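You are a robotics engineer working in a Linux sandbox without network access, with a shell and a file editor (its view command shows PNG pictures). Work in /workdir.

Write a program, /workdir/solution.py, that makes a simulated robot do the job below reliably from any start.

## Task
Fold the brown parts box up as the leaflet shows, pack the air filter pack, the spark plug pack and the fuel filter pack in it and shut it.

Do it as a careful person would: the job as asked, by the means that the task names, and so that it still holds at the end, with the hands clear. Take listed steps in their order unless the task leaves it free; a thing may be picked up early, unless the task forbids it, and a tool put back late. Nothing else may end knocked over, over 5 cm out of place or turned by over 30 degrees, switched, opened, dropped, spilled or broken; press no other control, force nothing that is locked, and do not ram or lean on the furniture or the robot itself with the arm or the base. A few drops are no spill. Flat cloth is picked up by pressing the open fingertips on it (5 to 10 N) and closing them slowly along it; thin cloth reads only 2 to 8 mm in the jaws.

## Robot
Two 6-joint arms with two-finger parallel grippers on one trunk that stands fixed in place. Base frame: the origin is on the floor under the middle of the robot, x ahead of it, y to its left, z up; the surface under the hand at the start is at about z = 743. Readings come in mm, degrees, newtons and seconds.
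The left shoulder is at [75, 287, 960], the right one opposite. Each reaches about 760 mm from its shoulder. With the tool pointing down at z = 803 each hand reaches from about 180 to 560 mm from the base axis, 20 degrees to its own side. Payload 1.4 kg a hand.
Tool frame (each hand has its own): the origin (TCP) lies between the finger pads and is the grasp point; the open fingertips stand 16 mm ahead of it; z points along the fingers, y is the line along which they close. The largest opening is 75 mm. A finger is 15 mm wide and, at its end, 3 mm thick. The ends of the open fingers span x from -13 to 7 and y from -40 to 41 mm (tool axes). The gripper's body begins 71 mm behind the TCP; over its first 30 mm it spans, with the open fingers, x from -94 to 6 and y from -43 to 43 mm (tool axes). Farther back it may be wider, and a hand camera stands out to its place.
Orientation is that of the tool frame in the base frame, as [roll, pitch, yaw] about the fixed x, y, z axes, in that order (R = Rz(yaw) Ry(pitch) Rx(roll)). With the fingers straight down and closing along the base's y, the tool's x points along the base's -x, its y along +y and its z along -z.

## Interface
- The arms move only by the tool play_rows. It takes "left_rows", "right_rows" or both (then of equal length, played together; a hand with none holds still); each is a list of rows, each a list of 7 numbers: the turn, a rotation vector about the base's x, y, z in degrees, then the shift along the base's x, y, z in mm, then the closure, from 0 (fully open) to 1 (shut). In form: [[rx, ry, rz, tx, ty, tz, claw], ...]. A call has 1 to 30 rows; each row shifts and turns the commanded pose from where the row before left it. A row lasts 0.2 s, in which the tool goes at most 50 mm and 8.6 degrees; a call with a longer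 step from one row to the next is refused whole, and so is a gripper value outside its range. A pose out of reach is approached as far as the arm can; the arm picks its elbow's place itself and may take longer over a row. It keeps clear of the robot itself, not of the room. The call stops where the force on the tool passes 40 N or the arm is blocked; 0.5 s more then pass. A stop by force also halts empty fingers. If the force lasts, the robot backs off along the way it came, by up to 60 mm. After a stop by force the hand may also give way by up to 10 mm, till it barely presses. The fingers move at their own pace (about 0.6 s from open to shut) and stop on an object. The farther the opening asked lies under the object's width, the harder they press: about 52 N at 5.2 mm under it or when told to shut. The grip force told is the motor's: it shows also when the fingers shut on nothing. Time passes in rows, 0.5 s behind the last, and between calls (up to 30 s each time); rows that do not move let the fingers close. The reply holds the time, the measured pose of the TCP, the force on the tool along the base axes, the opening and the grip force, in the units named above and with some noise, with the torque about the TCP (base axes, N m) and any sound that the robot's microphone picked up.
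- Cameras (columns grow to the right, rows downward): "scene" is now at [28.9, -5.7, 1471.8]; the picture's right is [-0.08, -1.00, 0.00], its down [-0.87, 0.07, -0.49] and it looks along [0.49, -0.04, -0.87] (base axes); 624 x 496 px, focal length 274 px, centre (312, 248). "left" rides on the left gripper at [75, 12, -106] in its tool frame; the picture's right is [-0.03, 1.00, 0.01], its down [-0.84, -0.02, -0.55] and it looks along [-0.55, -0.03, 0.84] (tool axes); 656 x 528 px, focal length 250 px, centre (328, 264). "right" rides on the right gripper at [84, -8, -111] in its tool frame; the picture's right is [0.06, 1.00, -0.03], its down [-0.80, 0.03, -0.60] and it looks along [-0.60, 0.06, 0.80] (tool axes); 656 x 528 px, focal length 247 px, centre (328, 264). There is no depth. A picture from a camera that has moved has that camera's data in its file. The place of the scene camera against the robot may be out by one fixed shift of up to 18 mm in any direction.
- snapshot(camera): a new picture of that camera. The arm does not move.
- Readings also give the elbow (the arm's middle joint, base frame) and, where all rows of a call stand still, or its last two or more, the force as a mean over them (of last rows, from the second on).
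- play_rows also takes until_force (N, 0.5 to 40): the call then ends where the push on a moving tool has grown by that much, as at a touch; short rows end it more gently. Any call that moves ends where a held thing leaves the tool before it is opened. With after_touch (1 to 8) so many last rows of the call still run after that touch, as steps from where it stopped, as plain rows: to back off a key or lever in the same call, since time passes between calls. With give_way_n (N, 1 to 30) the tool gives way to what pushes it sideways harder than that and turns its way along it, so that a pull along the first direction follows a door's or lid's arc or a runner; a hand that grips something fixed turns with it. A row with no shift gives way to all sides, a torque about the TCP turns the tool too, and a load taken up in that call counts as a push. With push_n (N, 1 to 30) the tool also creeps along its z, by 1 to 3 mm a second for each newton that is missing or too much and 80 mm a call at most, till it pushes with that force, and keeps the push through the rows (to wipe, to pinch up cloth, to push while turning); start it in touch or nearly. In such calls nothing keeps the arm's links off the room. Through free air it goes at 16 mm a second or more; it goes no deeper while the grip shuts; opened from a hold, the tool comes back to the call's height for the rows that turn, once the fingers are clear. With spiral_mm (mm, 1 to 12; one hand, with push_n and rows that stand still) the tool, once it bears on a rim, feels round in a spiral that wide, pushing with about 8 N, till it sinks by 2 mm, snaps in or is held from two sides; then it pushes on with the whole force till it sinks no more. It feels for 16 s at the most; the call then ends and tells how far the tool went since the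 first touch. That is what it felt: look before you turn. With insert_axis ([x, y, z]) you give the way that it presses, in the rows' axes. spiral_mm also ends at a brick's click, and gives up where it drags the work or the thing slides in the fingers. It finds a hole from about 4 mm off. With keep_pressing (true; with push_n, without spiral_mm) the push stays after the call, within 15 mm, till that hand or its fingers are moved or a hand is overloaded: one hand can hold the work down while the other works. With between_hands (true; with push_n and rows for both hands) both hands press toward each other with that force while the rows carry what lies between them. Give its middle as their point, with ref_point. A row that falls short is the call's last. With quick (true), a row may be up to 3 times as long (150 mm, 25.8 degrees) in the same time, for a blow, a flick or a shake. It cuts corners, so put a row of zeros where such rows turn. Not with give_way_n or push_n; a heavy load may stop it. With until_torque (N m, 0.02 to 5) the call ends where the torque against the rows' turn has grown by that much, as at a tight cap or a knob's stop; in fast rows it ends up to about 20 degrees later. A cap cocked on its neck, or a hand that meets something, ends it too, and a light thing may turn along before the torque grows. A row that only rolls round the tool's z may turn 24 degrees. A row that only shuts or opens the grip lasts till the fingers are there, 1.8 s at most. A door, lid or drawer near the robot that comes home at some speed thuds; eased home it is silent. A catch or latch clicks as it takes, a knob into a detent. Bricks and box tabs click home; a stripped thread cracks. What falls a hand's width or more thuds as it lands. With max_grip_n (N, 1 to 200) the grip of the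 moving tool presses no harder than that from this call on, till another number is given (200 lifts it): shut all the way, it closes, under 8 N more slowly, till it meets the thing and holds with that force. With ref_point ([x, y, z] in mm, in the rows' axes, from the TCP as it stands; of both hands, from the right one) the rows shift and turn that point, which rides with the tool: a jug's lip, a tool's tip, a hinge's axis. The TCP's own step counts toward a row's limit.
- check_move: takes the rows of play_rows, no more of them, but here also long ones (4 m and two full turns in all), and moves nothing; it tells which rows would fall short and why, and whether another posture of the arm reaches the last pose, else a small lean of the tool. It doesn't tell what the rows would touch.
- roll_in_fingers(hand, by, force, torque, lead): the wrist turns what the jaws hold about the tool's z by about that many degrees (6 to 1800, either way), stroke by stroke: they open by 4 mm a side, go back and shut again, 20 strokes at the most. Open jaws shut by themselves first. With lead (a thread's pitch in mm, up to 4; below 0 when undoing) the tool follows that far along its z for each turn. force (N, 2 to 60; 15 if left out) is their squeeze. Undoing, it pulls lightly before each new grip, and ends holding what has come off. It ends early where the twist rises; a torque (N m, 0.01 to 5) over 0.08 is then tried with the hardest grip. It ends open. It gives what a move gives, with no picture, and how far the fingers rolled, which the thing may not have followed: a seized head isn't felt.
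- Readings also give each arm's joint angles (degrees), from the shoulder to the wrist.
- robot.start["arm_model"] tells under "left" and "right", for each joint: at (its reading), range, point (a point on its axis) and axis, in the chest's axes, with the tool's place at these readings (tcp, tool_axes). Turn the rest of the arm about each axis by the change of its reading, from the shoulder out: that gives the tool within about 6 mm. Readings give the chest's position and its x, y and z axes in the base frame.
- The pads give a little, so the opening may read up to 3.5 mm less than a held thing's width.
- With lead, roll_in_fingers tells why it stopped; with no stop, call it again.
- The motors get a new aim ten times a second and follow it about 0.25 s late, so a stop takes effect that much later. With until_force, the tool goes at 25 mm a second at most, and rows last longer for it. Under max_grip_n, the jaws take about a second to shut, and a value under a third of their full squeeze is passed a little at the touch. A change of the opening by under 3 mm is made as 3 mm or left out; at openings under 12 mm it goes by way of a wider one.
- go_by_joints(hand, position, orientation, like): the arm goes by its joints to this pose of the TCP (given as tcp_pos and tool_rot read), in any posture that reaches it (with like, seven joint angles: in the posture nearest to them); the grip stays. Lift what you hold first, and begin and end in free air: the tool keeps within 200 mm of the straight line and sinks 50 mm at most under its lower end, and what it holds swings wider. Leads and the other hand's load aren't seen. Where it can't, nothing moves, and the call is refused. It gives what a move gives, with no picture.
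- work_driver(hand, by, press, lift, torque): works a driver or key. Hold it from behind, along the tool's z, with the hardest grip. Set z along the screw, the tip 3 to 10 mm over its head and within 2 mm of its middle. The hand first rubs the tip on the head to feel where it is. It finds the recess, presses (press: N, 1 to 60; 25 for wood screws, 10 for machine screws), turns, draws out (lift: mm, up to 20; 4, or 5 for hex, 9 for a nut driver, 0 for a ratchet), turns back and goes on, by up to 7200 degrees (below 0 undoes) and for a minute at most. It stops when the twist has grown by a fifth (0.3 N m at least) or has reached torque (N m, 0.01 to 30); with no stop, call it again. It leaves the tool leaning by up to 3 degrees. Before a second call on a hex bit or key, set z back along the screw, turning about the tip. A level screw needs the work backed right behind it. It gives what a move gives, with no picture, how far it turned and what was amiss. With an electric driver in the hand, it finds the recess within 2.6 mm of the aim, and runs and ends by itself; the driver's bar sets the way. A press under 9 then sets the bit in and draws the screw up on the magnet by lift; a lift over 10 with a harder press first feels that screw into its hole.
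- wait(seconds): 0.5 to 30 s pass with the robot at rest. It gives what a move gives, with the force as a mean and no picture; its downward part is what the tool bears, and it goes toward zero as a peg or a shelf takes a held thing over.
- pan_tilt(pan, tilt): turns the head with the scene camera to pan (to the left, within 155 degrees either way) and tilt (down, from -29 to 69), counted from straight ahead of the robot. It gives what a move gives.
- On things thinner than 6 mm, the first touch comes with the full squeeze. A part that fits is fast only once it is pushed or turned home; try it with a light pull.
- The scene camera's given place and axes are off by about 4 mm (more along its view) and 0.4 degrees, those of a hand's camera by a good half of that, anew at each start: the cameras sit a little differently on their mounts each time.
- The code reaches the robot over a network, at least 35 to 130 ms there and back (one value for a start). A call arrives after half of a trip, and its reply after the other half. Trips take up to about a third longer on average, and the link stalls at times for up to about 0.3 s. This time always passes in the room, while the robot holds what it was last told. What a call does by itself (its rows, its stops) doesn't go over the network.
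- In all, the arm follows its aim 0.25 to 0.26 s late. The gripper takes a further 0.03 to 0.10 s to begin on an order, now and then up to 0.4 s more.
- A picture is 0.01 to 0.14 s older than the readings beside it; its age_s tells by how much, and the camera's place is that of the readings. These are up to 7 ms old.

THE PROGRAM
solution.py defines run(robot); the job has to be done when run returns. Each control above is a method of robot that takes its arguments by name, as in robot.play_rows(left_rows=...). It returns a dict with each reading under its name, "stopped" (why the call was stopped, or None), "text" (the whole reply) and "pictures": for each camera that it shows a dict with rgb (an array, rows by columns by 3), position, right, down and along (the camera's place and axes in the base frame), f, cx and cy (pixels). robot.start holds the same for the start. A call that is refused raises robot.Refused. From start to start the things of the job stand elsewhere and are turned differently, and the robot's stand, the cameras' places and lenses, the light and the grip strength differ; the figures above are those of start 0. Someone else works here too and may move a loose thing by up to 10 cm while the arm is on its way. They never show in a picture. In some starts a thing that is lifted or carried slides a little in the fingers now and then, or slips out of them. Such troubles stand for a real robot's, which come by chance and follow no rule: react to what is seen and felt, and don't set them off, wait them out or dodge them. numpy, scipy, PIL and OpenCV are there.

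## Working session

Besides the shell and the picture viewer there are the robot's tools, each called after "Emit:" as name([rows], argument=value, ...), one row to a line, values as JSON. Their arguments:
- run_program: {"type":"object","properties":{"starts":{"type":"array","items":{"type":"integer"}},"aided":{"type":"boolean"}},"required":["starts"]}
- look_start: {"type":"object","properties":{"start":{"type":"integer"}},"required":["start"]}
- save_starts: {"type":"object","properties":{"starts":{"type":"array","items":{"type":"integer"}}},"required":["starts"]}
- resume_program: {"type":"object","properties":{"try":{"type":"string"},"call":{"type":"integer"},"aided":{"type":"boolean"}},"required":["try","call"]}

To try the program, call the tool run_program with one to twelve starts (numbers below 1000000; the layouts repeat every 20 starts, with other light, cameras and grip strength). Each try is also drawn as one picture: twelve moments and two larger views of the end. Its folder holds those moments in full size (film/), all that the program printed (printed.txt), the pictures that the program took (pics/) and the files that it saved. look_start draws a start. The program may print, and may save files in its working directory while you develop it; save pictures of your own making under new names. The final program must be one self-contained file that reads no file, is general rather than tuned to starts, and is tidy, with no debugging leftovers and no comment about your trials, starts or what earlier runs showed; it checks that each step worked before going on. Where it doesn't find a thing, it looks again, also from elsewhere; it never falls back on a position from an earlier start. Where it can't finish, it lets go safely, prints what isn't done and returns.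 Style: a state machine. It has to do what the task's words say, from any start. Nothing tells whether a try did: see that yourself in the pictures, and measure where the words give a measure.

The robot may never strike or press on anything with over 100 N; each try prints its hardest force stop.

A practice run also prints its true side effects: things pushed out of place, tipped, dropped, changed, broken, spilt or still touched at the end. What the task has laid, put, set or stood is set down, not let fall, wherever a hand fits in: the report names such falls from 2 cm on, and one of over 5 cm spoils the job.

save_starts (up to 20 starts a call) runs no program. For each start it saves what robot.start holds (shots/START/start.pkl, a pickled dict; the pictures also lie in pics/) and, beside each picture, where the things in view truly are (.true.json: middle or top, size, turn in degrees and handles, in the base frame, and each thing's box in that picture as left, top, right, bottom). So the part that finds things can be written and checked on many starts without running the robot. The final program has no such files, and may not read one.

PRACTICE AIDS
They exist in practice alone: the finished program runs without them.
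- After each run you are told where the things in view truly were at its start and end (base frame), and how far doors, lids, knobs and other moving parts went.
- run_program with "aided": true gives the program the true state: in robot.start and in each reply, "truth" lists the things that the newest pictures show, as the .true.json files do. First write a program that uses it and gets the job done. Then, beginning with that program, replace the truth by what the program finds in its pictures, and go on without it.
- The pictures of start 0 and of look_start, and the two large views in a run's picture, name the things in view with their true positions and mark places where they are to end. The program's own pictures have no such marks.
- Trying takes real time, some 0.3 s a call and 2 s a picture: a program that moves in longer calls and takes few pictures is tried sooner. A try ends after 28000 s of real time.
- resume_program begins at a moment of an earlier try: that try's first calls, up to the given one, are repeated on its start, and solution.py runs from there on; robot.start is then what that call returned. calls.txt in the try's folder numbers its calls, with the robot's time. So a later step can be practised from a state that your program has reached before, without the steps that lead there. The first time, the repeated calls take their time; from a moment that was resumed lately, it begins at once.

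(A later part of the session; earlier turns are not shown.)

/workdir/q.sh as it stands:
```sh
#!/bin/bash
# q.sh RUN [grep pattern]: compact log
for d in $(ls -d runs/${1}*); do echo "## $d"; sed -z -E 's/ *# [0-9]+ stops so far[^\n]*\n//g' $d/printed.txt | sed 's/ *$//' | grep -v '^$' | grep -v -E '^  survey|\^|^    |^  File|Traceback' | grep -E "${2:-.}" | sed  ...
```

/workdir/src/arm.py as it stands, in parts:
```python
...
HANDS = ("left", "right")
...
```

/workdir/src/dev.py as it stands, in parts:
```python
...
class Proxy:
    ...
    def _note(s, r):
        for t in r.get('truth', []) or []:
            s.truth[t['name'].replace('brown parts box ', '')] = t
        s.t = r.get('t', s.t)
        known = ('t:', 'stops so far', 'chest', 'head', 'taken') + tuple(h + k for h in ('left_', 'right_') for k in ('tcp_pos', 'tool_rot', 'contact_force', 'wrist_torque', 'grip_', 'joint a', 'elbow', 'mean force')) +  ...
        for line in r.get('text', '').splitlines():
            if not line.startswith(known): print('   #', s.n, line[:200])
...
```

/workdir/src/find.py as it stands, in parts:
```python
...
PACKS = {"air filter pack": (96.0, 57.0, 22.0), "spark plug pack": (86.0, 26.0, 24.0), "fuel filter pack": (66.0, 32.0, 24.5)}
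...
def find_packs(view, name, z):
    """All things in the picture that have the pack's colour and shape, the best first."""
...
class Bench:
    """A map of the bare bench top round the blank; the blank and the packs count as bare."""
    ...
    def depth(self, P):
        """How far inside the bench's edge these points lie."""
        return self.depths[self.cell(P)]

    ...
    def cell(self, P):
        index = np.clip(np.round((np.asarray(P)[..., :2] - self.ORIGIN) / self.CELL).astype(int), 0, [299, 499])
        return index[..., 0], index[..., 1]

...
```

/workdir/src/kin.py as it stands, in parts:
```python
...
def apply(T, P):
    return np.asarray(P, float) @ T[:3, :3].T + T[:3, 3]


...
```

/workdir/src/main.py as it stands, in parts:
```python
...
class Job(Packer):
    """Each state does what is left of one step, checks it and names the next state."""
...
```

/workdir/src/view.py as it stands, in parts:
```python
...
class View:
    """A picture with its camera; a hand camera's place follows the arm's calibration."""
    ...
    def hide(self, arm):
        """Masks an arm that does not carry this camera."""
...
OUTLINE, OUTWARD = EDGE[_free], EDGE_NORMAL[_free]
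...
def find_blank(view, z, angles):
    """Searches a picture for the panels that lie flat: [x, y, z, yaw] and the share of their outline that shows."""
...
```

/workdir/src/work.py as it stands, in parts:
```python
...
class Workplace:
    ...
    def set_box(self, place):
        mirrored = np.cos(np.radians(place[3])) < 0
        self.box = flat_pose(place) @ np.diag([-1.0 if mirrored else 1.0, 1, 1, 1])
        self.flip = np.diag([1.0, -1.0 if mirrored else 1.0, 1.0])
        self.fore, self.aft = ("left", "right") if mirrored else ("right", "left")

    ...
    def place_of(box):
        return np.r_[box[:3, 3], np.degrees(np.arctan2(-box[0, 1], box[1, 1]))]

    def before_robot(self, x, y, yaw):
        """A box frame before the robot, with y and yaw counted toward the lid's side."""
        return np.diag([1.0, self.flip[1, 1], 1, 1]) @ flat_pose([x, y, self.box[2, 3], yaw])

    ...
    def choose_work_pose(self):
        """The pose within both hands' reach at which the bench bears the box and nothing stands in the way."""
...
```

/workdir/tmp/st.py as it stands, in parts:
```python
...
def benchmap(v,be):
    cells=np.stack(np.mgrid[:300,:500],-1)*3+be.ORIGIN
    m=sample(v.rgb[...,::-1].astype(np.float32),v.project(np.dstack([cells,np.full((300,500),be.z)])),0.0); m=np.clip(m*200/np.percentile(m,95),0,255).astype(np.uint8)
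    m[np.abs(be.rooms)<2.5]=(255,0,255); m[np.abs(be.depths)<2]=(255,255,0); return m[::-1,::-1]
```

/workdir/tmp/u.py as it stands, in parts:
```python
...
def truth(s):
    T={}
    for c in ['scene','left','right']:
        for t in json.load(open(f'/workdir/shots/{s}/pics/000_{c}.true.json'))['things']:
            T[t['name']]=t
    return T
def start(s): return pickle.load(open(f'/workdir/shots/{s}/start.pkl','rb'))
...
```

View /workdir/tmp/a.png

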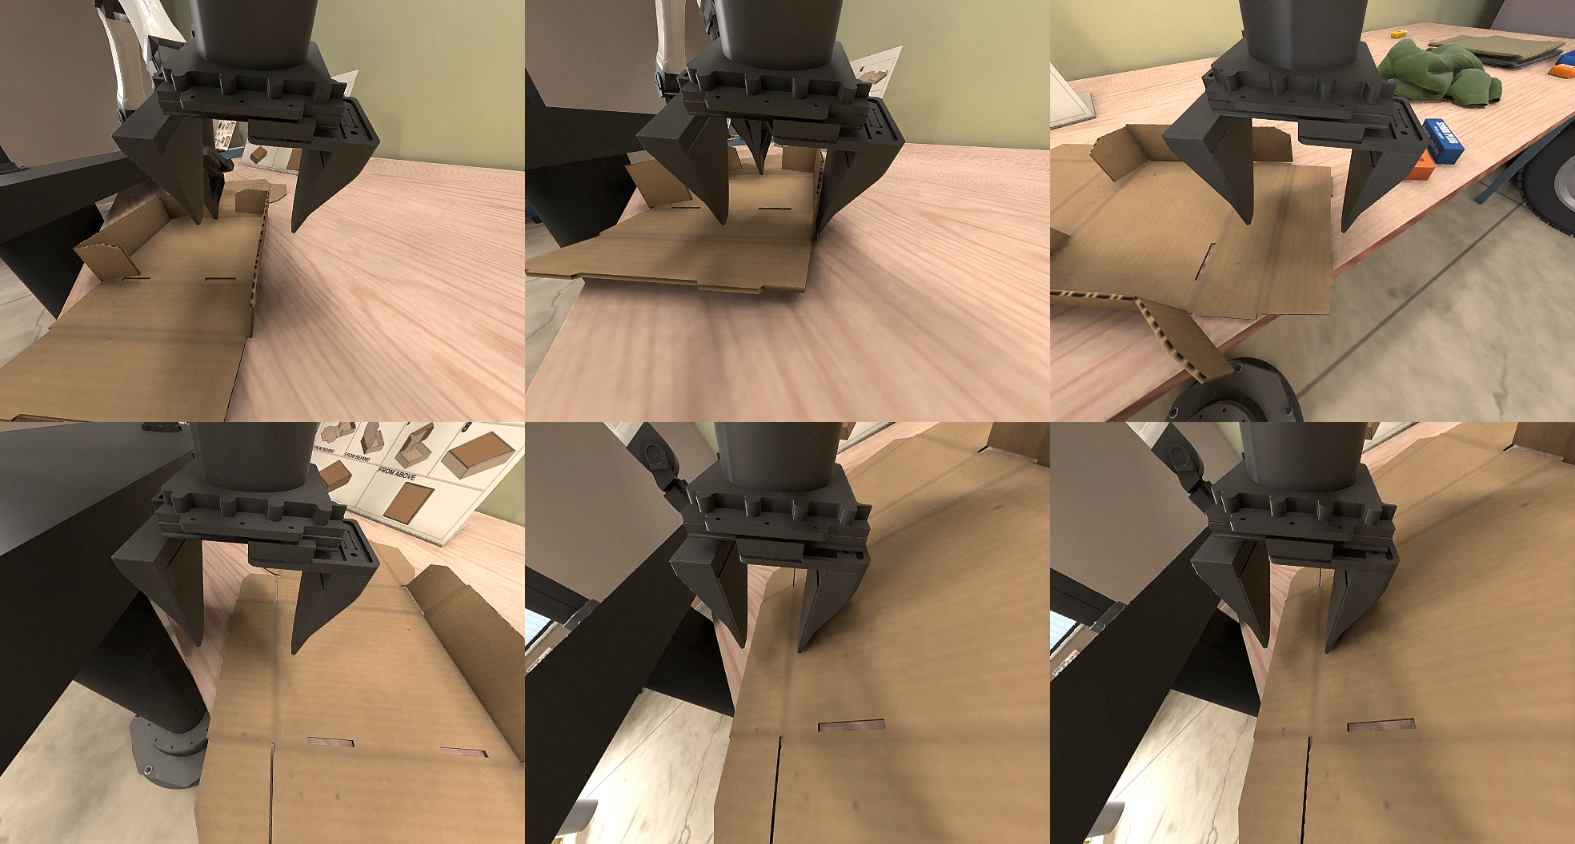

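```bash
cd /workdir && cat tmp/st.py; cat pr.sh; cat tmp/u.py | head -30; ls shots; for r in 052 053 054 055 056 057 058 059 060; do ./q.sh $r '^ pry|T pry' | cut -c1-70 | sed -E 's/ n[0-9]+ .*d \[[^]]*\]//' | tr '\n' ' ' | sed 's/## /\n## /g'; done
```

```text
# load a saved job state offline: from st import *; job=load('055_start6','clear')
import sys,glob,zlib,io,pickle; sys.path.insert(0,'/workdir/tmp')
from u import *
__name0=__name__
for _n in ('kin','model','arm','view','find','work','fold','pack','main','dev'): exec(compile(open(f'/workdir/src/{_n}.py').read(),_n,'exec'))
def load(run,tag,k=0):
    f=sorted(glob.glob(f'/workdir/runs/{run}*/state_{tag}_*.pkl'),key=lambda f:int(f[:-4].split('_')[-1]))[k]
    u=_U(io.BytesIO(zlib.decompress(open(f,'rb').read()))); u.robot=None
    job=Job.__new__(Job); job.__dict__.update(u.load()); return job
def benchmap(v,be):
    cells=np.stack(np.mgrid[:300,:500],-1)*3+be.ORIGIN
    m=sample(v.rgb[...,::-1].astype(np.float32),v.project(np.dstack([cells,np.full((300,500),be.z)])),0.0); m=np.clip(m*200/np.percentile(m,95),0,255).astype(np.uint8)
    m[np.abs(be.rooms)<2.5]=(255,0,255); m[np.abs(be.depths)<2]=(255,255,0); return m[::-1,::-1]
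for d in runs/$1*; do W=130 ./q.sh $(basename $d) 'pry|^T n|Trouble|#' | sed -E 's/^T (pry)?(:[a-z+-]*)? ?n.*\]/\2/' | tr '\n' ' ' | sed 's/ pry/\npry/g'; echo; done
import numpy as np, json, pickle
def ray(c,u,v):
    d=np.array(c['along'])+np.array(c['right'])*(u-c['cx'])/c['f']+np.array(c['down'])*(v-c['cy'])/c['f']
    return np.array(c['position'],float),d
def onz(c,u,v,z):
    p,d=ray(c,u,v); return p+d*(z-p[2])/d[2]
def truth(s):
    T={}
    for c in ['scene','left','right']:
        for t in json.load(open(f'/workdir/shots/{s}/pics/000_{c}.true.json'))['things']:
            T[t['name']]=t
    return T
def start(s): return pickle.load(open(f'/workdir/shots/{s}/start.pkl','rb'))
import cv2
from scipy.spatial.transform import Rotation as Rot
def pic(path):
    c=json.load(open(path+'.json')); c['rgb']=cv2.imread(path+'.png')[:,:,::-1].copy(); return c
def camR(c): 
    return np.array([c['right'],c['down'],c['along']]).T
def proj(c,P):
    q=(np.asarray(P,float)-c['position'])@camR(c)
    return q[...,:2]/q[...,2:]*c['f']+[c['cx'],c['cy']]
0
1
10
11
12
13
14
15
16
17
18
19
2
20
21
22
23
24
25
26
27
28
29
3
30
31
32
33
34
35
36
37
38
39
4
5
6
7
8
9

## runs/052_start21 T pry:side+ side+=20 T pry:side- side-=22 
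## runs/053_start21 T pry:side+ side+=22 T pry:side- side-=22 T pry:inner rim=2 T pry:wing+ wing+=26 T pry:wing- wing-=23 T pry:flap flap=19 
## runs/054_start21 T pry:inner inner=2 rim=10 T pry:wing+ wing+=27 T pry:wing- T pry:flap flap=24 
## runs/055_start2 T pry:side+ T pry:side- side-=19 T pry:inner inner=0 rim=8 
## runs/055_start6 
## runs/055_start8 T pry:side+ T pry:side- side-=19 T pry:inner T pry:wing+ wing+=24 T pry:wing- T pry:flap flap=24 
## runs/055_start9 T pry:side+ T pry:side- T pry:inner rim=12 inner=2 T pry:wing+ T pry:wing- wing-=26 T pry:flap flap=26 
## runs/056_start6 T pry:side+ T pry:side- T pry:inner T pry:inner rim=4 inner=-0 T pry:flap T pry:wing+ T pry:wing- 
## runs/056_start8 T pry:side+ T pry:side- T pry:inner T pry:inner rim=4 inner=0 T pry:flap T pry:wing+ T pry:wing- 
## runs/057_start8 T pry:side+ side+=12 T pry:side- side-=10 T pry:inner inner=3 rim=1 T pry:flap flap=20 T pry:wing+ wing+=19 T pry:wing- 
## runs/058_start17 
## runs/058_start22 T pry:side+ side+=25 T pry:side- side-=15 T pry:inner inner=3 rim=8 T pry:inner rim=54 
## runs/058_start26 T pry:side+ side+=14 T pry:side- side-=15 T pry:inner rim=1 inner=12 
## runs/058_start28 T pry:side+ side+=27 T pry:side- side-=15 T pry:inner rim=2 inner=12 T pry:wing+ wing+=23 T pry:wing- T pry:flap flap=17 
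## runs/058_start4 
## runs/059_start28 
## runs/060_start17 T pry:side+ side+=26 T pry:side- side-=18 T pry:inner rim=2 inner=10 
## runs/060_start22 T pry:side+ side+=17 T pry:side- side-=18 T pry:inner inner=7 rim=11 
## runs/060_start26 T pry:side+ side+=32 T pry:side- T pry:side- T pry:inner rim=0 inner=11 
## runs/060_start4 
```

```bash
cd /workdir && cat src/view.py
```

```text
# ---- Pictures ----

class View:
    """A picture with its camera; a hand camera's place follows the arm's calibration."""

    def __init__(self, picture, arm=None):
        self.rgb = np.asarray(picture["rgb"])
        self.log = np.log(self.rgb.astype(np.float32) + 6)
        self.f = float(picture["f"])
        self.centre = np.array([picture["cx"], picture["cy"]], float) - 0.5
        u, _, vt = np.linalg.svd(np.array([picture["right"], picture["down"], picture["along"]], float).T)
        self.given = pose(picture["position"], u @ vt)
        self.arm = arm
        self.name = arm.name if arm else "scene"
        self.fix = np.zeros(6)           # the scene camera's error
        self.bench = None
        self.slope = None
        self.gripper = np.zeros(self.rgb.shape[:2], np.uint8)
        if arm:
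            self.state = arm.state()
            self.width = arm.width
            self.bracket = inv(arm.as_read) @ self.given
            for part in gripper_parts(self.width):
                fill(self.gripper, self, apply(self.from_tool(arm.mount), part))
            self.gripper = cv2.dilate(self.gripper, np.ones((9, 9), np.uint8))

    def hide(self, arm):
        """Masks an arm that does not carry this camera."""
        to_camera, mask = inv(self.camera()), np.zeros_like(self.gripper)
        joints = arm.state()[0]
        for part in gripper_parts(arm.width) + [HAND_CAMERA]:
            fill(mask, self, apply(to_camera @ arm.true_pose(), part))
        for a, b in zip(joints[1:5], joints[2:]):
            fill(mask, self, apply(to_camera, np.vstack([a + LINK, b + LINK])))
        self.gripper |= cv2.dilate(mask, np.ones((7, 7), np.uint8))

    def from_tool(self, mount):
        return inv(self.bracket @ small_pose(mount))

    def camera(self, offset=None, mount=None):
        if self.arm is None:
            return self.given @ small_pose(self.fix if mount is None else mount)
        return self.arm.true_pose(self.state, offset) @ inv(self.from_tool(self.arm.mount if mount is None else mount))

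    def pixels(self, Q):
        return Q[..., :2] / np.maximum(Q[..., 2:], 1.0) * self.f + self.centre

    def project(self, P):
        return self.pixels(apply(inv(self.camera()), P))

    def on_plane(self, uv, z):
        C = self.camera()
        uv = np.asarray(uv, float)
        d = np.concatenate([(uv - self.centre) / self.f, np.ones(uv.shape[:-1] + (1,))], -1) @ C[:3, :3].T
        return C[:3, 3] + d * (z - C[2, 3]) / d[..., 2:]

    def off_bench(self, uv):
        """Which pixels look past the bench's edge, where the background is darker than the card."""
        return np.ones(len(uv), bool) if self.bench is None else self.bench.depth(self.on_plane(uv, self.bench.z)) < 6


def small_pose(m):
    return pose(m[:3], rot(m[3:]))


def sample(image, uv, outside=np.nan):
    """Bilinear samples of a float image at pixel places of any shape."""
    flat = np.clip(uv.reshape(-1, 2), -9, 9999).astype(np.float32)
    pad = (-len(flat)) % 512
    grid = np.vstack([flat, np.zeros((pad, 2), np.float32)]).reshape(-1, 512, 2)
    out = cv2.remap(image, grid, None, cv2.INTER_LINEAR, borderMode=cv2.BORDER_CONSTANT, borderValue=(outside,) * 4)
    return out.reshape((-1,) + image.shape[2:])[:len(flat)].reshape(uv.shape[:-1] + image.shape[2:])


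def in_polygon(polygon, P):
    """Which of the points P[..., 2] lie in the polygon."""
    inside = np.zeros(P.shape[:-1], bool)
    for (x0, y0), (x1, y1) in zip(polygon, polygon[1:] + polygon[:1]):
        if y0 != y1:
            inside ^= ((y0 > P[..., 1]) != (y1 > P[..., 1])) & (P[..., 0] < x0 + (x1 - x0) * (P[..., 1] - y0) / (y1 - y0))
    return inside


def edge_samples(step=5.0):
    """Points along all panels' edges in the flat blank, with outward normals and panel numbers."""
    points, normals, owners = [], [], []
    for k, (_, _, _, polygon) in enumerate(PANELS.values()):
        corners = np.array(polygon, float)
        sense = np.sign(cv2.contourArea(corners.astype(np.float32), True))
        for a, b in zip(corners, np.roll(corners, -1, 0)):
            length = np.linalg.norm(b - a)
            d = (b - a) / length
            for t in np.arange(4, length - 3, step):
                points.append([*(a + d * t), 0])
                normals.append([d[1] * sense, -d[0] * sense, 0])
                owners.append(k)
    return np.array(points), np.array(normals), np.array(owners)


EDGE, EDGE_NORMAL, EDGE_OWNER = edge_samples()
_free = ~np.any([in_polygon(p[3], (EDGE + EDGE_NORMAL * 6)[:, :2]) for p in PANELS.values()], 0)
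OUTLINE, OUTWARD = EDGE[_free], EDGE_NORMAL[_free]
TONES = np.array([[1 / 3, 1.5, 0], [1 / 3, -1.5, 0.7], [1 / 3, 0, -0.7]], np.float32)      # lightness, redness, yellowness
BENCH_OVER_CARD = np.array([0.15, 0.4, 0.45], np.float32)     # the bench is lighter than the card, most so in blue


def flat_pose(b):
    return pose(b[:3], rz(b[3]))


def find_blank(view, z, angles):
    """Searches a picture for the panels that lie flat: [x, y, z, yaw] and the share of their outline that shows."""
    cell = 3.0
    xs, ys = np.arange(-100, 1000, cell), np.arange(-750, 750, cell)
    grid = np.stack([*np.meshgrid(xs, ys, indexing="ij"), np.full((len(xs), len(ys)), z)], -1)
    top = sample(cv2.GaussianBlur(view.log, (0, 0), 0.7), view.project(grid))
    light = cv2.GaussianBlur(top @ BENCH_OVER_CARD, (0, 0), 1.0)
    gx, gy = np.gradient(light)
    warm = cv2.erode((top[..., 0] - top[..., 2] > 0.12).astype(np.uint8), np.ones((5, 5), np.uint8))
    size = np.maximum(np.hypot(gx, gy), 0.03)
    gx, gy = np.nan_to_num(gx / size * warm), np.nan_to_num(gy / size * warm)
    best = (0, None)
    flat = place(stacked_poses(angles), EDGE_OWNER[_free], OUTLINE)[:, 2] < 6
    P, N = OUTLINE[flat][::2], OUTWARD[flat][::2]
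    i0, i1, j0, j1 = 100, 250, 130, 370
    for yaw in np.arange(-180, 180, 2.0):
        shifts = np.round(P @ rz(yaw).T / cell).astype(int)
        score = np.zeros((i1 - i0, j1 - j0), np.float32)
        for (di, dj, _), n in zip(shifts, N @ rz(yaw).T):
            a = max(0, -(i0 + di))
            window = (slice(i0 + di + a, i1 + di), slice(j0 + dj, j1 + dj))
            part = np.maximum(gx[window] * n[0] + gy[window] * n[1], 0) ** 2
            score[a:a + len(part)] += part
        i, j = np.unravel_index(score.argmax(), score.shape)
        if score[i, j] > best[0]:
            best = (score[i, j], np.array([xs[i0 + i], ys[j0 + j], z, yaw]))
    return best[1], best[0] / len(P)


def place(poses, owner, P):
    """Flat-blank points carried by their panels."""
    return np.einsum("nij,nj->ni", poses[owner, :3, :3], P) + poses[owner, :3, 3]


def fill(mask, view, corners):
    """Paints a convex body, given by its corners in camera coordinates."""
    near, far = corners[corners[:, 2] < 15], corners[corners[:, 2] >= 15]
    if len(far):
        cuts = [a + (b - a) * (15 - a[2]) / (b[2] - a[2]) for a in near for b in far]
        uv = view.pixels(np.vstack([far, *cuts]))
        cv2.fillConvexPoly(mask, cv2.convexHull(np.round(np.clip(uv, -3e4, 3e4) * 4).astype(np.int32)), 1, shift=2)


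def card_mask(view, poses, panels=range(len(NAMES))):
    """Where the panels, posed in camera coordinates, cover the picture."""
    mask = np.zeros(view.rgb.shape[:2], np.uint8)
    for k in panels:
        fill(mask, view, apply(poses[k], [(x, y, z) for x, y in PANELS[NAMES[k]][3] for z in (-THICK / 2, THICK / 2)]))
    return mask


def silhouette(view, poses):
    """The edge points that stand against the background: panel numbers, blank points, pixels and normals."""
    Q = place(poses, EDGE_OWNER, EDGE)
    uv = view.pixels(Q)
    along = view.pixels(place(poses, EDGE_OWNER, EDGE + np.cross(EDGE_NORMAL, [0, 0, 1]))) - uv
    stretch = np.linalg.norm(along, axis=1)
    n = along[:, ::-1] * [1, -1] / np.maximum(stretch, 1e-9)[:, None]
    n *= np.sign(((view.pixels(place(poses, EDGE_OWNER, EDGE + EDGE_NORMAL)) - uv) * n).sum(1, keepdims=True))
    P = EDGE.copy()
    P[:, 2] = THICK / 2 * np.sign(((view.pixels(place(poses, EDGE_OWNER, EDGE + [0, 0, 1])) - uv) * n).sum(1))
    uv = view.pixels(place(poses, EDGE_OWNER, P))
    covered = (card_mask(view, poses) | view.gripper).astype(np.float32)
    ok = (Q[:, 2] > 40) & (stretch > 0.1) & (sample(view.gripper.astype(np.float32), uv, 1.0) == 0)
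    for d in (2.5, 6.0):
        ok &= sample(covered, uv + n * d, 1.0) < 0.3
    return EDGE_OWNER[ok], P[ok], uv[ok], n[ok]


def match_edges(view, poses, reach):
    """Finds the card's silhouette near its expected place; gives the matches and the number looked for."""
    owner, P, uv, n = silhouette(view, poses)
    if len(P) == 0:
        return (owner, P, uv, n), 0
    along = n[:, ::-1] * [1, -1]
    s = np.arange(-reach - 2, reach + 2.01, 0.5)
    line = uv[:, None] + n[:, None] * s[None, :, None]
    image = cv2.GaussianBlur(view.log, (0, 0), 0.6 if reach < 8 else 1.2)
    colour = sum(sample(image, line + k * along[:, None]) for k in (-1.5, 0, 1.5)) / 3
    light = colour @ BENCH_OVER_CARD
    warm = colour[..., 0] - colour[..., 2]
    step = light[:, 4:] - light[:, :-4]
    step = np.nan_to_num(np.maximum(step, np.minimum(-step, warm[:, :-4] - warm[:, 4:]) * view.off_bench(uv)[:, None])) * (warm[:, :-4] > 0.25)
    i = np.clip(np.argmax(step * (1 - 0.3 * np.abs(s[2:-2]) / reach), 1), 1, step.shape[1] - 2)
    k = np.arange(len(i))
    a, b, c = step[k, i - 1], step[k, i], step[k, i + 1]
    shift = s[2:-2][i] + 0.5 * np.clip(0.5 * (a - c) / np.minimum(a - 2 * b + c, -1e-6), -1, 1)
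    ok = (b > 0.07) & (a > 0) & (c > 0)
    return (owner[ok], P[ok], (uv + n * shift[:, None])[ok], n[ok]), len(P)


def misses(view, poses, matches):
    owner, P, uv, n = matches
    return ((view.pixels(place(poses, owner, P)) - uv) * n).sum(1)


def in_sight(poses, Q):
    """Which points no panel hides; all in camera coordinates."""
    clear = Q[:, 2] > 40
    for T, (_, _, _, polygon) in zip(poses, PANELS.values()):
        eye, P = inv(T)[:3, 3], apply(inv(T), Q)
        through = (P[:, 2] * eye[2] < 0) & (np.abs(P[:, 2]) > 2)
        t = eye[2] / np.where(through, eye[2] - P[:, 2], 1.0)
        clear &= ~(through & in_polygon(polygon, (eye + (P - eye) * t[:, None])[:, :2]))
    return clear


def family(name):
    """A panel's number, with those of the panels that it carries."""
    return [NAMES.index(name)] + [k for child, panel in PANELS.items() if panel[0] == name for k in family(child)]


def edge_evidence(view, poses, panels):
    """How well the visible edges of some panels lie on edges of the picture; below zero if mostly they do not."""
    if view.slope is None:
        gv, gu = np.gradient(cv2.GaussianBlur(view.log.mean(2), (0, 0), 1.2 if view.arm else 0.7))
        view.slope = np.dstack([gu, gv, view.gripper]).astype(np.float32)
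    mine = np.isin(EDGE_OWNER, panels)
    owner, Q = EDGE_OWNER[mine], place(poses, EDGE_OWNER[mine], EDGE[mine])
    uv = view.pixels(Q)
    along = view.pixels(place(poses, owner, EDGE[mine] + np.cross(EDGE_NORMAL[mine], [0, 0, 1]))) - uv
    stretch = np.maximum(np.linalg.norm(along, axis=1), 1e-9)
    n = along[:, ::-1] * [1, -1] / stretch[:, None]
    scale = view.f / np.maximum(Q[:, 2], 40)
    g = sample(view.slope, uv[:, None] + (n * (0.5 + 2.2 * scale)[:, None])[:, None] * np.linspace(-1, 1, 7)[None, :, None])
    size = np.hypot(g[..., 0], g[..., 1]) + 1e-9
    fit = (np.abs((g[..., :2] * n[:, None]).sum(2) / size) ** 12 * np.clip(size / 0.025 - 0.3, 0, 1)).max(1)
    seen = in_sight(poses, Q) & (g[..., 2].sum(1) == 0)
    return float(((fit - 0.55) * np.minimum(stretch / scale, 1))[seen].sum())


def first_hits(poses, rays, panels):
    """For each ray of a camera, the depth at which it meets one of the panels, and that panel's number."""
    depth, label = np.full(len(rays), np.inf), np.full(len(rays), -1)
    for k in panels:
        eye, way = inv(poses[k])[:3, 3], rays @ poses[k][:3, :3]
        for face in (-THICK / 2, THICK / 2):
            t = (face - eye[2]) / (way[:, 2] + 1e-12)
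            hit = (t > 0) & (t < depth) & in_polygon(PANELS[NAMES[k]][3], (eye + way * t[:, None])[:, :2])
            depth[hit], label[hit] = t[hit], k
    return depth, label


def region_costs(view, box, choices):
    """For each choice of fold angles, how badly it parts the picture into faces of even colour."""
    to_camera = inv(view.camera()) @ box
    shapes = [stacked_poses(angles) for angles in choices]
    moving = np.nonzero(np.ptp(shapes, axis=0).reshape(len(NAMES), -1).max(1) > 1e-6)[0]
    step = 4 if view.arm else 1
    window = np.zeros_like(view.gripper)
    for shape in shapes:
        window |= card_mask(view, to_camera @ shape, moving)
    window = cv2.dilate(window, np.ones((6 * step + 3,) * 2, np.uint8)) > view.gripper
    rows, cols = (step * i for i in np.nonzero(window[::step, ::step]))
    rays = np.c_[(np.c_[cols, rows] - view.centre) / view.f, np.ones(len(rows))]
    colour = cv2.blur(view.log, (step, step))[rows, cols] @ TONES
    surely_card = np.min([card_mask(view, to_camera @ shape) for shape in shapes], 0) > view.gripper
    card = np.median(view.log[surely_card], 0) @ TONES
    still_depth, still_label = first_hits(to_camera @ shapes[0], rays, set(range(len(NAMES))) - set(moving))
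    foreign = np.minimum((((colour - card)[:, 1:] / 0.16) ** 2).sum(1) + (np.maximum(colour[:, 0] - card[0] - 0.25, 0) / 0.2) ** 2, 1)
    costs = []
    for shape in shapes:
        depth, label = first_hits(to_camera @ shape, rays, moving)
        label = np.where(depth < still_depth, label, still_label)
        normals = shape[:, :3, 2]
        face = np.r_[np.argmax(np.abs(normals @ normals.T) > 0.99, 1), -1][label]
        cost = np.where(face < 0, 1 - foreign, foreign).sum()
        for k in set(face) - {-1}:
            tone = colour[face == k, 0]
            cost += (np.minimum(((tone - np.median(tone)) / 0.3) ** 2, 1) - 0.15).sum()
        costs.append(cost)
    return np.array(costs) / max(len(rays), 1)


FINGER = np.array([[7, 0, 17], [7, 4, 17], [-2, 0, 17], [-2, 4, 17], [8, 0, -72], [8, 26, -72], [-60, 0, -72], [-60, 26, -72]], float)
HAND_CAMERA = np.array([[x, y, z] for x in (0, 110) for y in (-30, 30) for z in (-92, -145)], float)
LINK = np.array([[x, y, z] for x in (-36, 36) for y in (-36, 36) for z in (-36, 36)], float)


def gripper_parts(width):
    """Corner points of the convex pieces of a hand, in its tool frame."""
    body = np.array([[x, y, z] for x in (-94, 8) for y in (-50, 50) for z in (-68, -101)], float)
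    wrist = np.array([[x, y, z] for x in (-76, -12) for y in (-32, 32) for z in (-101, -215)], float)
    return [(FINGER + [0, width / 2, 0]) * [1, s, 1] for s in (-1, 1)] + [body, wrist]


def find_fingertips(view):
    """Tool points and pixels of those fingertips that stand out against their background."""
    T = view.from_tool(view.arm.mount)
    red = view.rgb[..., 0].astype(np.float32)
    out = []
    for s in (-1, 1) if view.width > 20 else (0,):
        point = np.array([5.1, s * (view.width / 2 + 1.8), 16.0])
        u, v = view.pixels(apply(T, point)).astype(int)
        window = red[v - 16:v + 22, u - 16:u + 17]
        light, dark = np.median(window[:5]), np.percentile(window[-6:], 12)
        if light < 1.6 * dark or window[:5].min() < 0.7 * light:
            continue
        fine = cv2.resize(window, None, fx=4, fy=4, interpolation=cv2.INTER_CUBIC) < (light + dark) / 2
        labels = cv2.connectedComponents(fine.astype(np.uint8))[1]
        rows, cols = np.nonzero(labels == np.bincount(labels[-8:][labels[-8:] > 0]).argmax())
        top = rows.min()
        if top > 20:
            out.append((point, np.array([(cols[rows < top + 8].mean() + 0.5) / 4 + u - 16.5, top / 4 + v - 16.5])))
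    return out


def gauss_newton(residuals, x, prior, sigma, scale, rounds=4):
    """Robust fit with a Gaussian prior; gives the parameters and the residuals."""
    x = x.copy()
    for k in range(rounds):
        e = residuals(x)
        if k % 2 == 0:
            J = np.array([(residuals(x + d) - e) / 0.02 for d in np.eye(len(x)) * 0.02]).T
        w = 1 / (1 + (e / scale) ** 2) / 1.8 ** 2
        H = J.T @ (J * w[:, None]) + np.diag(1 / sigma ** 2)
        x -= np.linalg.solve(H, J.T @ (w * e) + (x - prior) / sigma ** 2)
    return x, residuals(x)


OFFSET_SIGMA = np.array([0.7, 0.7, 0.9, 2.5, 2.5, 2.5])       # joint offsets of a start
WANDER_SIGMA = np.array([0.1, 0.1, 0.1, 0.25, 0.25, 0.25])    # and their change with posture
MOUNT_SIGMA = np.array([1.8, 1.8, 2.5, 0.25, 0.25, 0.25])
SCENE_SIGMA = np.array([8, 8, 9, 0.4, 0.4, 0.4])
FLAT = stacked_poses({})


def wrist_turn(view, B):
    """Wrist offsets that bring an uncalibrated hand camera near enough for matching the flat blank."""
    light = cv2.GaussianBlur(view.log @ BENCH_OVER_CARD, (0, 0), 2.5)
    gv, gu = np.gradient(light)
    warm = cv2.erode((view.log[..., 0] - view.log[..., 2] > 0.1).astype(np.uint8), np.ones((9, 9), np.uint8))
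    slope = (np.dstack([gu, gv]) * (warm / np.maximum(np.hypot(gu, gv), 0.015))[..., None]).astype(np.float32)
    P, N = apply(B, OUTLINE[::2]), OUTWARD[::2] @ B[:3, :3].T

    def score(offset):
        T = inv(view.camera(offset))
        uv = view.pixels(apply(T, P))
        n = view.pixels(apply(T, P + N)) - uv
        n /= np.maximum(np.linalg.norm(n, axis=1, keepdims=True), 1e-9)
        return (np.maximum((sample(slope, uv, 0.0) * n).sum(1), 0) ** 3).sum()

    steps = np.arange(-7, 7.1, 1.0)
    turns = np.stack(np.meshgrid(steps, steps, steps[::2]), -1).reshape(-1, 3)
    return max((view.arm.offset + np.r_[0, 0, 0, turn] for turn in turns), key=score)


def lock_on(view, T, reaches):
    """Matches the flat blank to one picture, with its pose T before the camera left free."""
    x = np.zeros(6)
    sigma = np.array([15, 15, 15, 4, 4, 4.0])
    for reach in reaches:
        view.matches, sought = match_edges(view, small_pose(x) @ T @ FLAT, reach)
        x, e = gauss_newton(lambda x: misses(view, small_pose(x) @ T @ FLAT, view.matches), x, 0, sigma, max(0.6, reach / 5))
    return (np.abs(e) < 1.2).sum() / max(sought, 40)


class Survey:
    """Fits the flat blank's place and all cameras' errors to pictures taken of it."""

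    def __init__(self, arms, place, scene):
        self.arms, self.place, self.scene = arms, np.array(place, float), scene
        self.shots = []

    def add(self, view):
        """Takes the picture in if the blank's outline is found in it."""
        view.fix = self.scene
        B = flat_pose(self.place)
        first = view.arm and not any(v.name == view.name for v in self.shots)
        share = lock_on(view, inv(view.camera(wrist_turn(view, B) if first else None)) @ B, (20, 14, 8, 4, 3) if view.arm else (5, 3, 3))
        note("survey", view.name, round(share, 2))
        if share > 0.5:
            view.tips = find_fingertips(view) if view.arm else []
            view.wander = np.zeros(6)
            self.shots.append(view)
            self.fit()
        return share > 0.5

    def fit(self):
        arms = list(self.arms.values())
        x = np.r_[np.ravel([[a.base_offset, a.mount] for a in arms]), self.scene, self.place, np.ravel([v.wander for v in self.shots])]
        prior = np.zeros(len(x))
        prior[30:34] = self.place
        sigma = np.r_[np.tile(np.r_[OFFSET_SIGMA, MOUNT_SIGMA], 2), SCENE_SIGMA, 30, 30, 15, 8, np.tile(WANDER_SIGMA, len(self.shots))]
        memo = {}

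        def errors(x, i, view):
            k = 12 * HANDS.index(view.name) if view.arm else 18
            offset, mount = x[k:k + 6] + x[34 + 6 * i:40 + 6 * i], x[k + 6:k + 12]
            key = (i, np.r_[offset, mount, x[30:34]].tobytes())
            if key not in memo:
                tips = [view.pixels(apply(view.from_tool(mount), p)) - at for p, at in view.tips] * 12
                memo[key] = np.concatenate([misses(view, inv(view.camera(offset, mount)) @ flat_pose(x[30:34]) @ FLAT, view.matches), *tips])
            return memo[key]

        for scale in (6.0, 2.0, 0.6):
            x, _ = gauss_newton(lambda x: np.concatenate([errors(x, i, v) for i, v in enumerate(self.shots)]), x, prior, sigma, scale, 2)
        for k, a in enumerate(arms):
            a.base_offset, a.mount = x[12 * k:12 * k + 6], x[12 * k + 6:12 * k + 12]
            a.offset = a.base_offset.copy()
        self.scene, self.place = x[24:30], x[30:34]
        for i, view in enumerate(self.shots):
            view.wander = x[34 + 6 * i:40 + 6 * i]
```

```bash
cd /workdir && cat > tmp/edges.py <<'E'
from st import *
def note(*a,**k): pass
from multiprocessing import Pool
def one(s):
    st=start(s); T=truth(s); b=T['brown parts box']
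    class R: start=st
    job=Job(R); job.set_box([b['centre'][0],b['centre'][1],b['centre'][2]+1,b['yaw']])
    v=View(st['pictures']['scene'])
    for h in HANDS: v.hide(job.arm[h])
    f,share=find_blank(v,job.box[2,3],job.angles); job.set_box(f)
    packs=[p[0] for n in PACKS for p in [find_packs(v,n,job.box[2,3])] if p]
    job.bench=Bench(v,job.box,packs); G=job.before_robot(397,-85,0)
    d=job.bench.depth(apply(G,[[-149.5,-65,0],[-149.5,-20,0],[-149.5,40,0],[-137.5,200,0],[-137.5,255,0],[-25,-193.5,0],[0,333.5,0]]))
    m=np.ascontiguousarray(benchmap(v,job.bench))
    for p in apply(G,OUTLINE): i,j=job.bench.cell(p); m[299-i,499-j]=(0,0,255)
    cv2.putText(m,str(s),(5,20),0,.7,(0,255,255),2)
    return s,d,job.place_of(job.choose_work_pose()),cv2.resize(m,(400,240),interpolation=cv2.INTER_AREA)
with Pool(6) as p: out=p.map(one,range(20))
for s,d,g,_ in out: print(s,d.round(),g.round())
ims=[o[3] for o in out]; cv2.imwrite('/workdir/tmp/a.png',np.vstack([np.hstack(ims[i:i+4]) for i in range(0,20,4)]))
E
cd tmp && time python3 edges.py; nproc
```

```text
0 [ -6.  -3.   7.  37.  44. 106. 190.] [390. -40. 745.   9.]
1 [ 45.  45.  45.  57.  57. 171. 168.] [ 380. -130.  735.    9.]
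2 [ 51.  51.  51.  63.  63. 177. 201.] [380. -55. 736.  -3.]
3 [ 50.  57.  57.  69.  69. 144. 207.] [385. -40. 737.  -0.]
4 [ 36.  39.  42.  63.  66. 156. 183.] [380. -40. 743.   3.]
5 [ 51.  51.  54.  66.  66. 171. 204.] [380. -40. 747.  -9.]
6 [  0.  28.  61. 120. 137.  27. 292.] [405. -40. 743.   9.]
7 [ 51.  51.  51.  63.  60. 177. 198.] [ 380. -100.  749.    9.]
8 [ 51.  51.  51.  63.  61. 165. 198.] [380.  85. 737. 177.]
9 [-60. -60. -60. -51. -53. -59.  87.] [400. -55. 743.  -3.]
10 [ 57.  54.  41.  15.   0. 183. 117.] [390. -85. 733.  -0.]
11 [ 54.  54.  54.  66.  66. 183. 204.] [380. -55. 743.   3.]
12 [ 34.  42.  52.  72.  72. 139. 200.] [ 380. -100.  752.    3.]
13 [ 69.  67.  64.  69.  66. 202.  85.] [ 380. -130.  751.    9.]
14 [ 54.  54.  54.  66.  63. 180. 201.] [380. -40. 743.  -6.]
15 [ 12.  12.  12.  27.  27. 138. 165.] [ 390.  100.  742. -177.]
16 [ 42.  47.  54.  69.  69. 153. 201.] [390. -85. 734.  -0.]
17 [-44. -45. -49. -45. -49.  93.  87.] [ 385. -115.  746.   -6.]
18 [  6.   9.  15.  39.  45. 119. 189.] [385. 115. 751. 171.]
19 [  0. -12. -29. -63. -80. 151.  31.] [ 405. -130.  733.   -0.]
2
real	0m23.944s
user	0m46.309s
sys	0m0.441s
```

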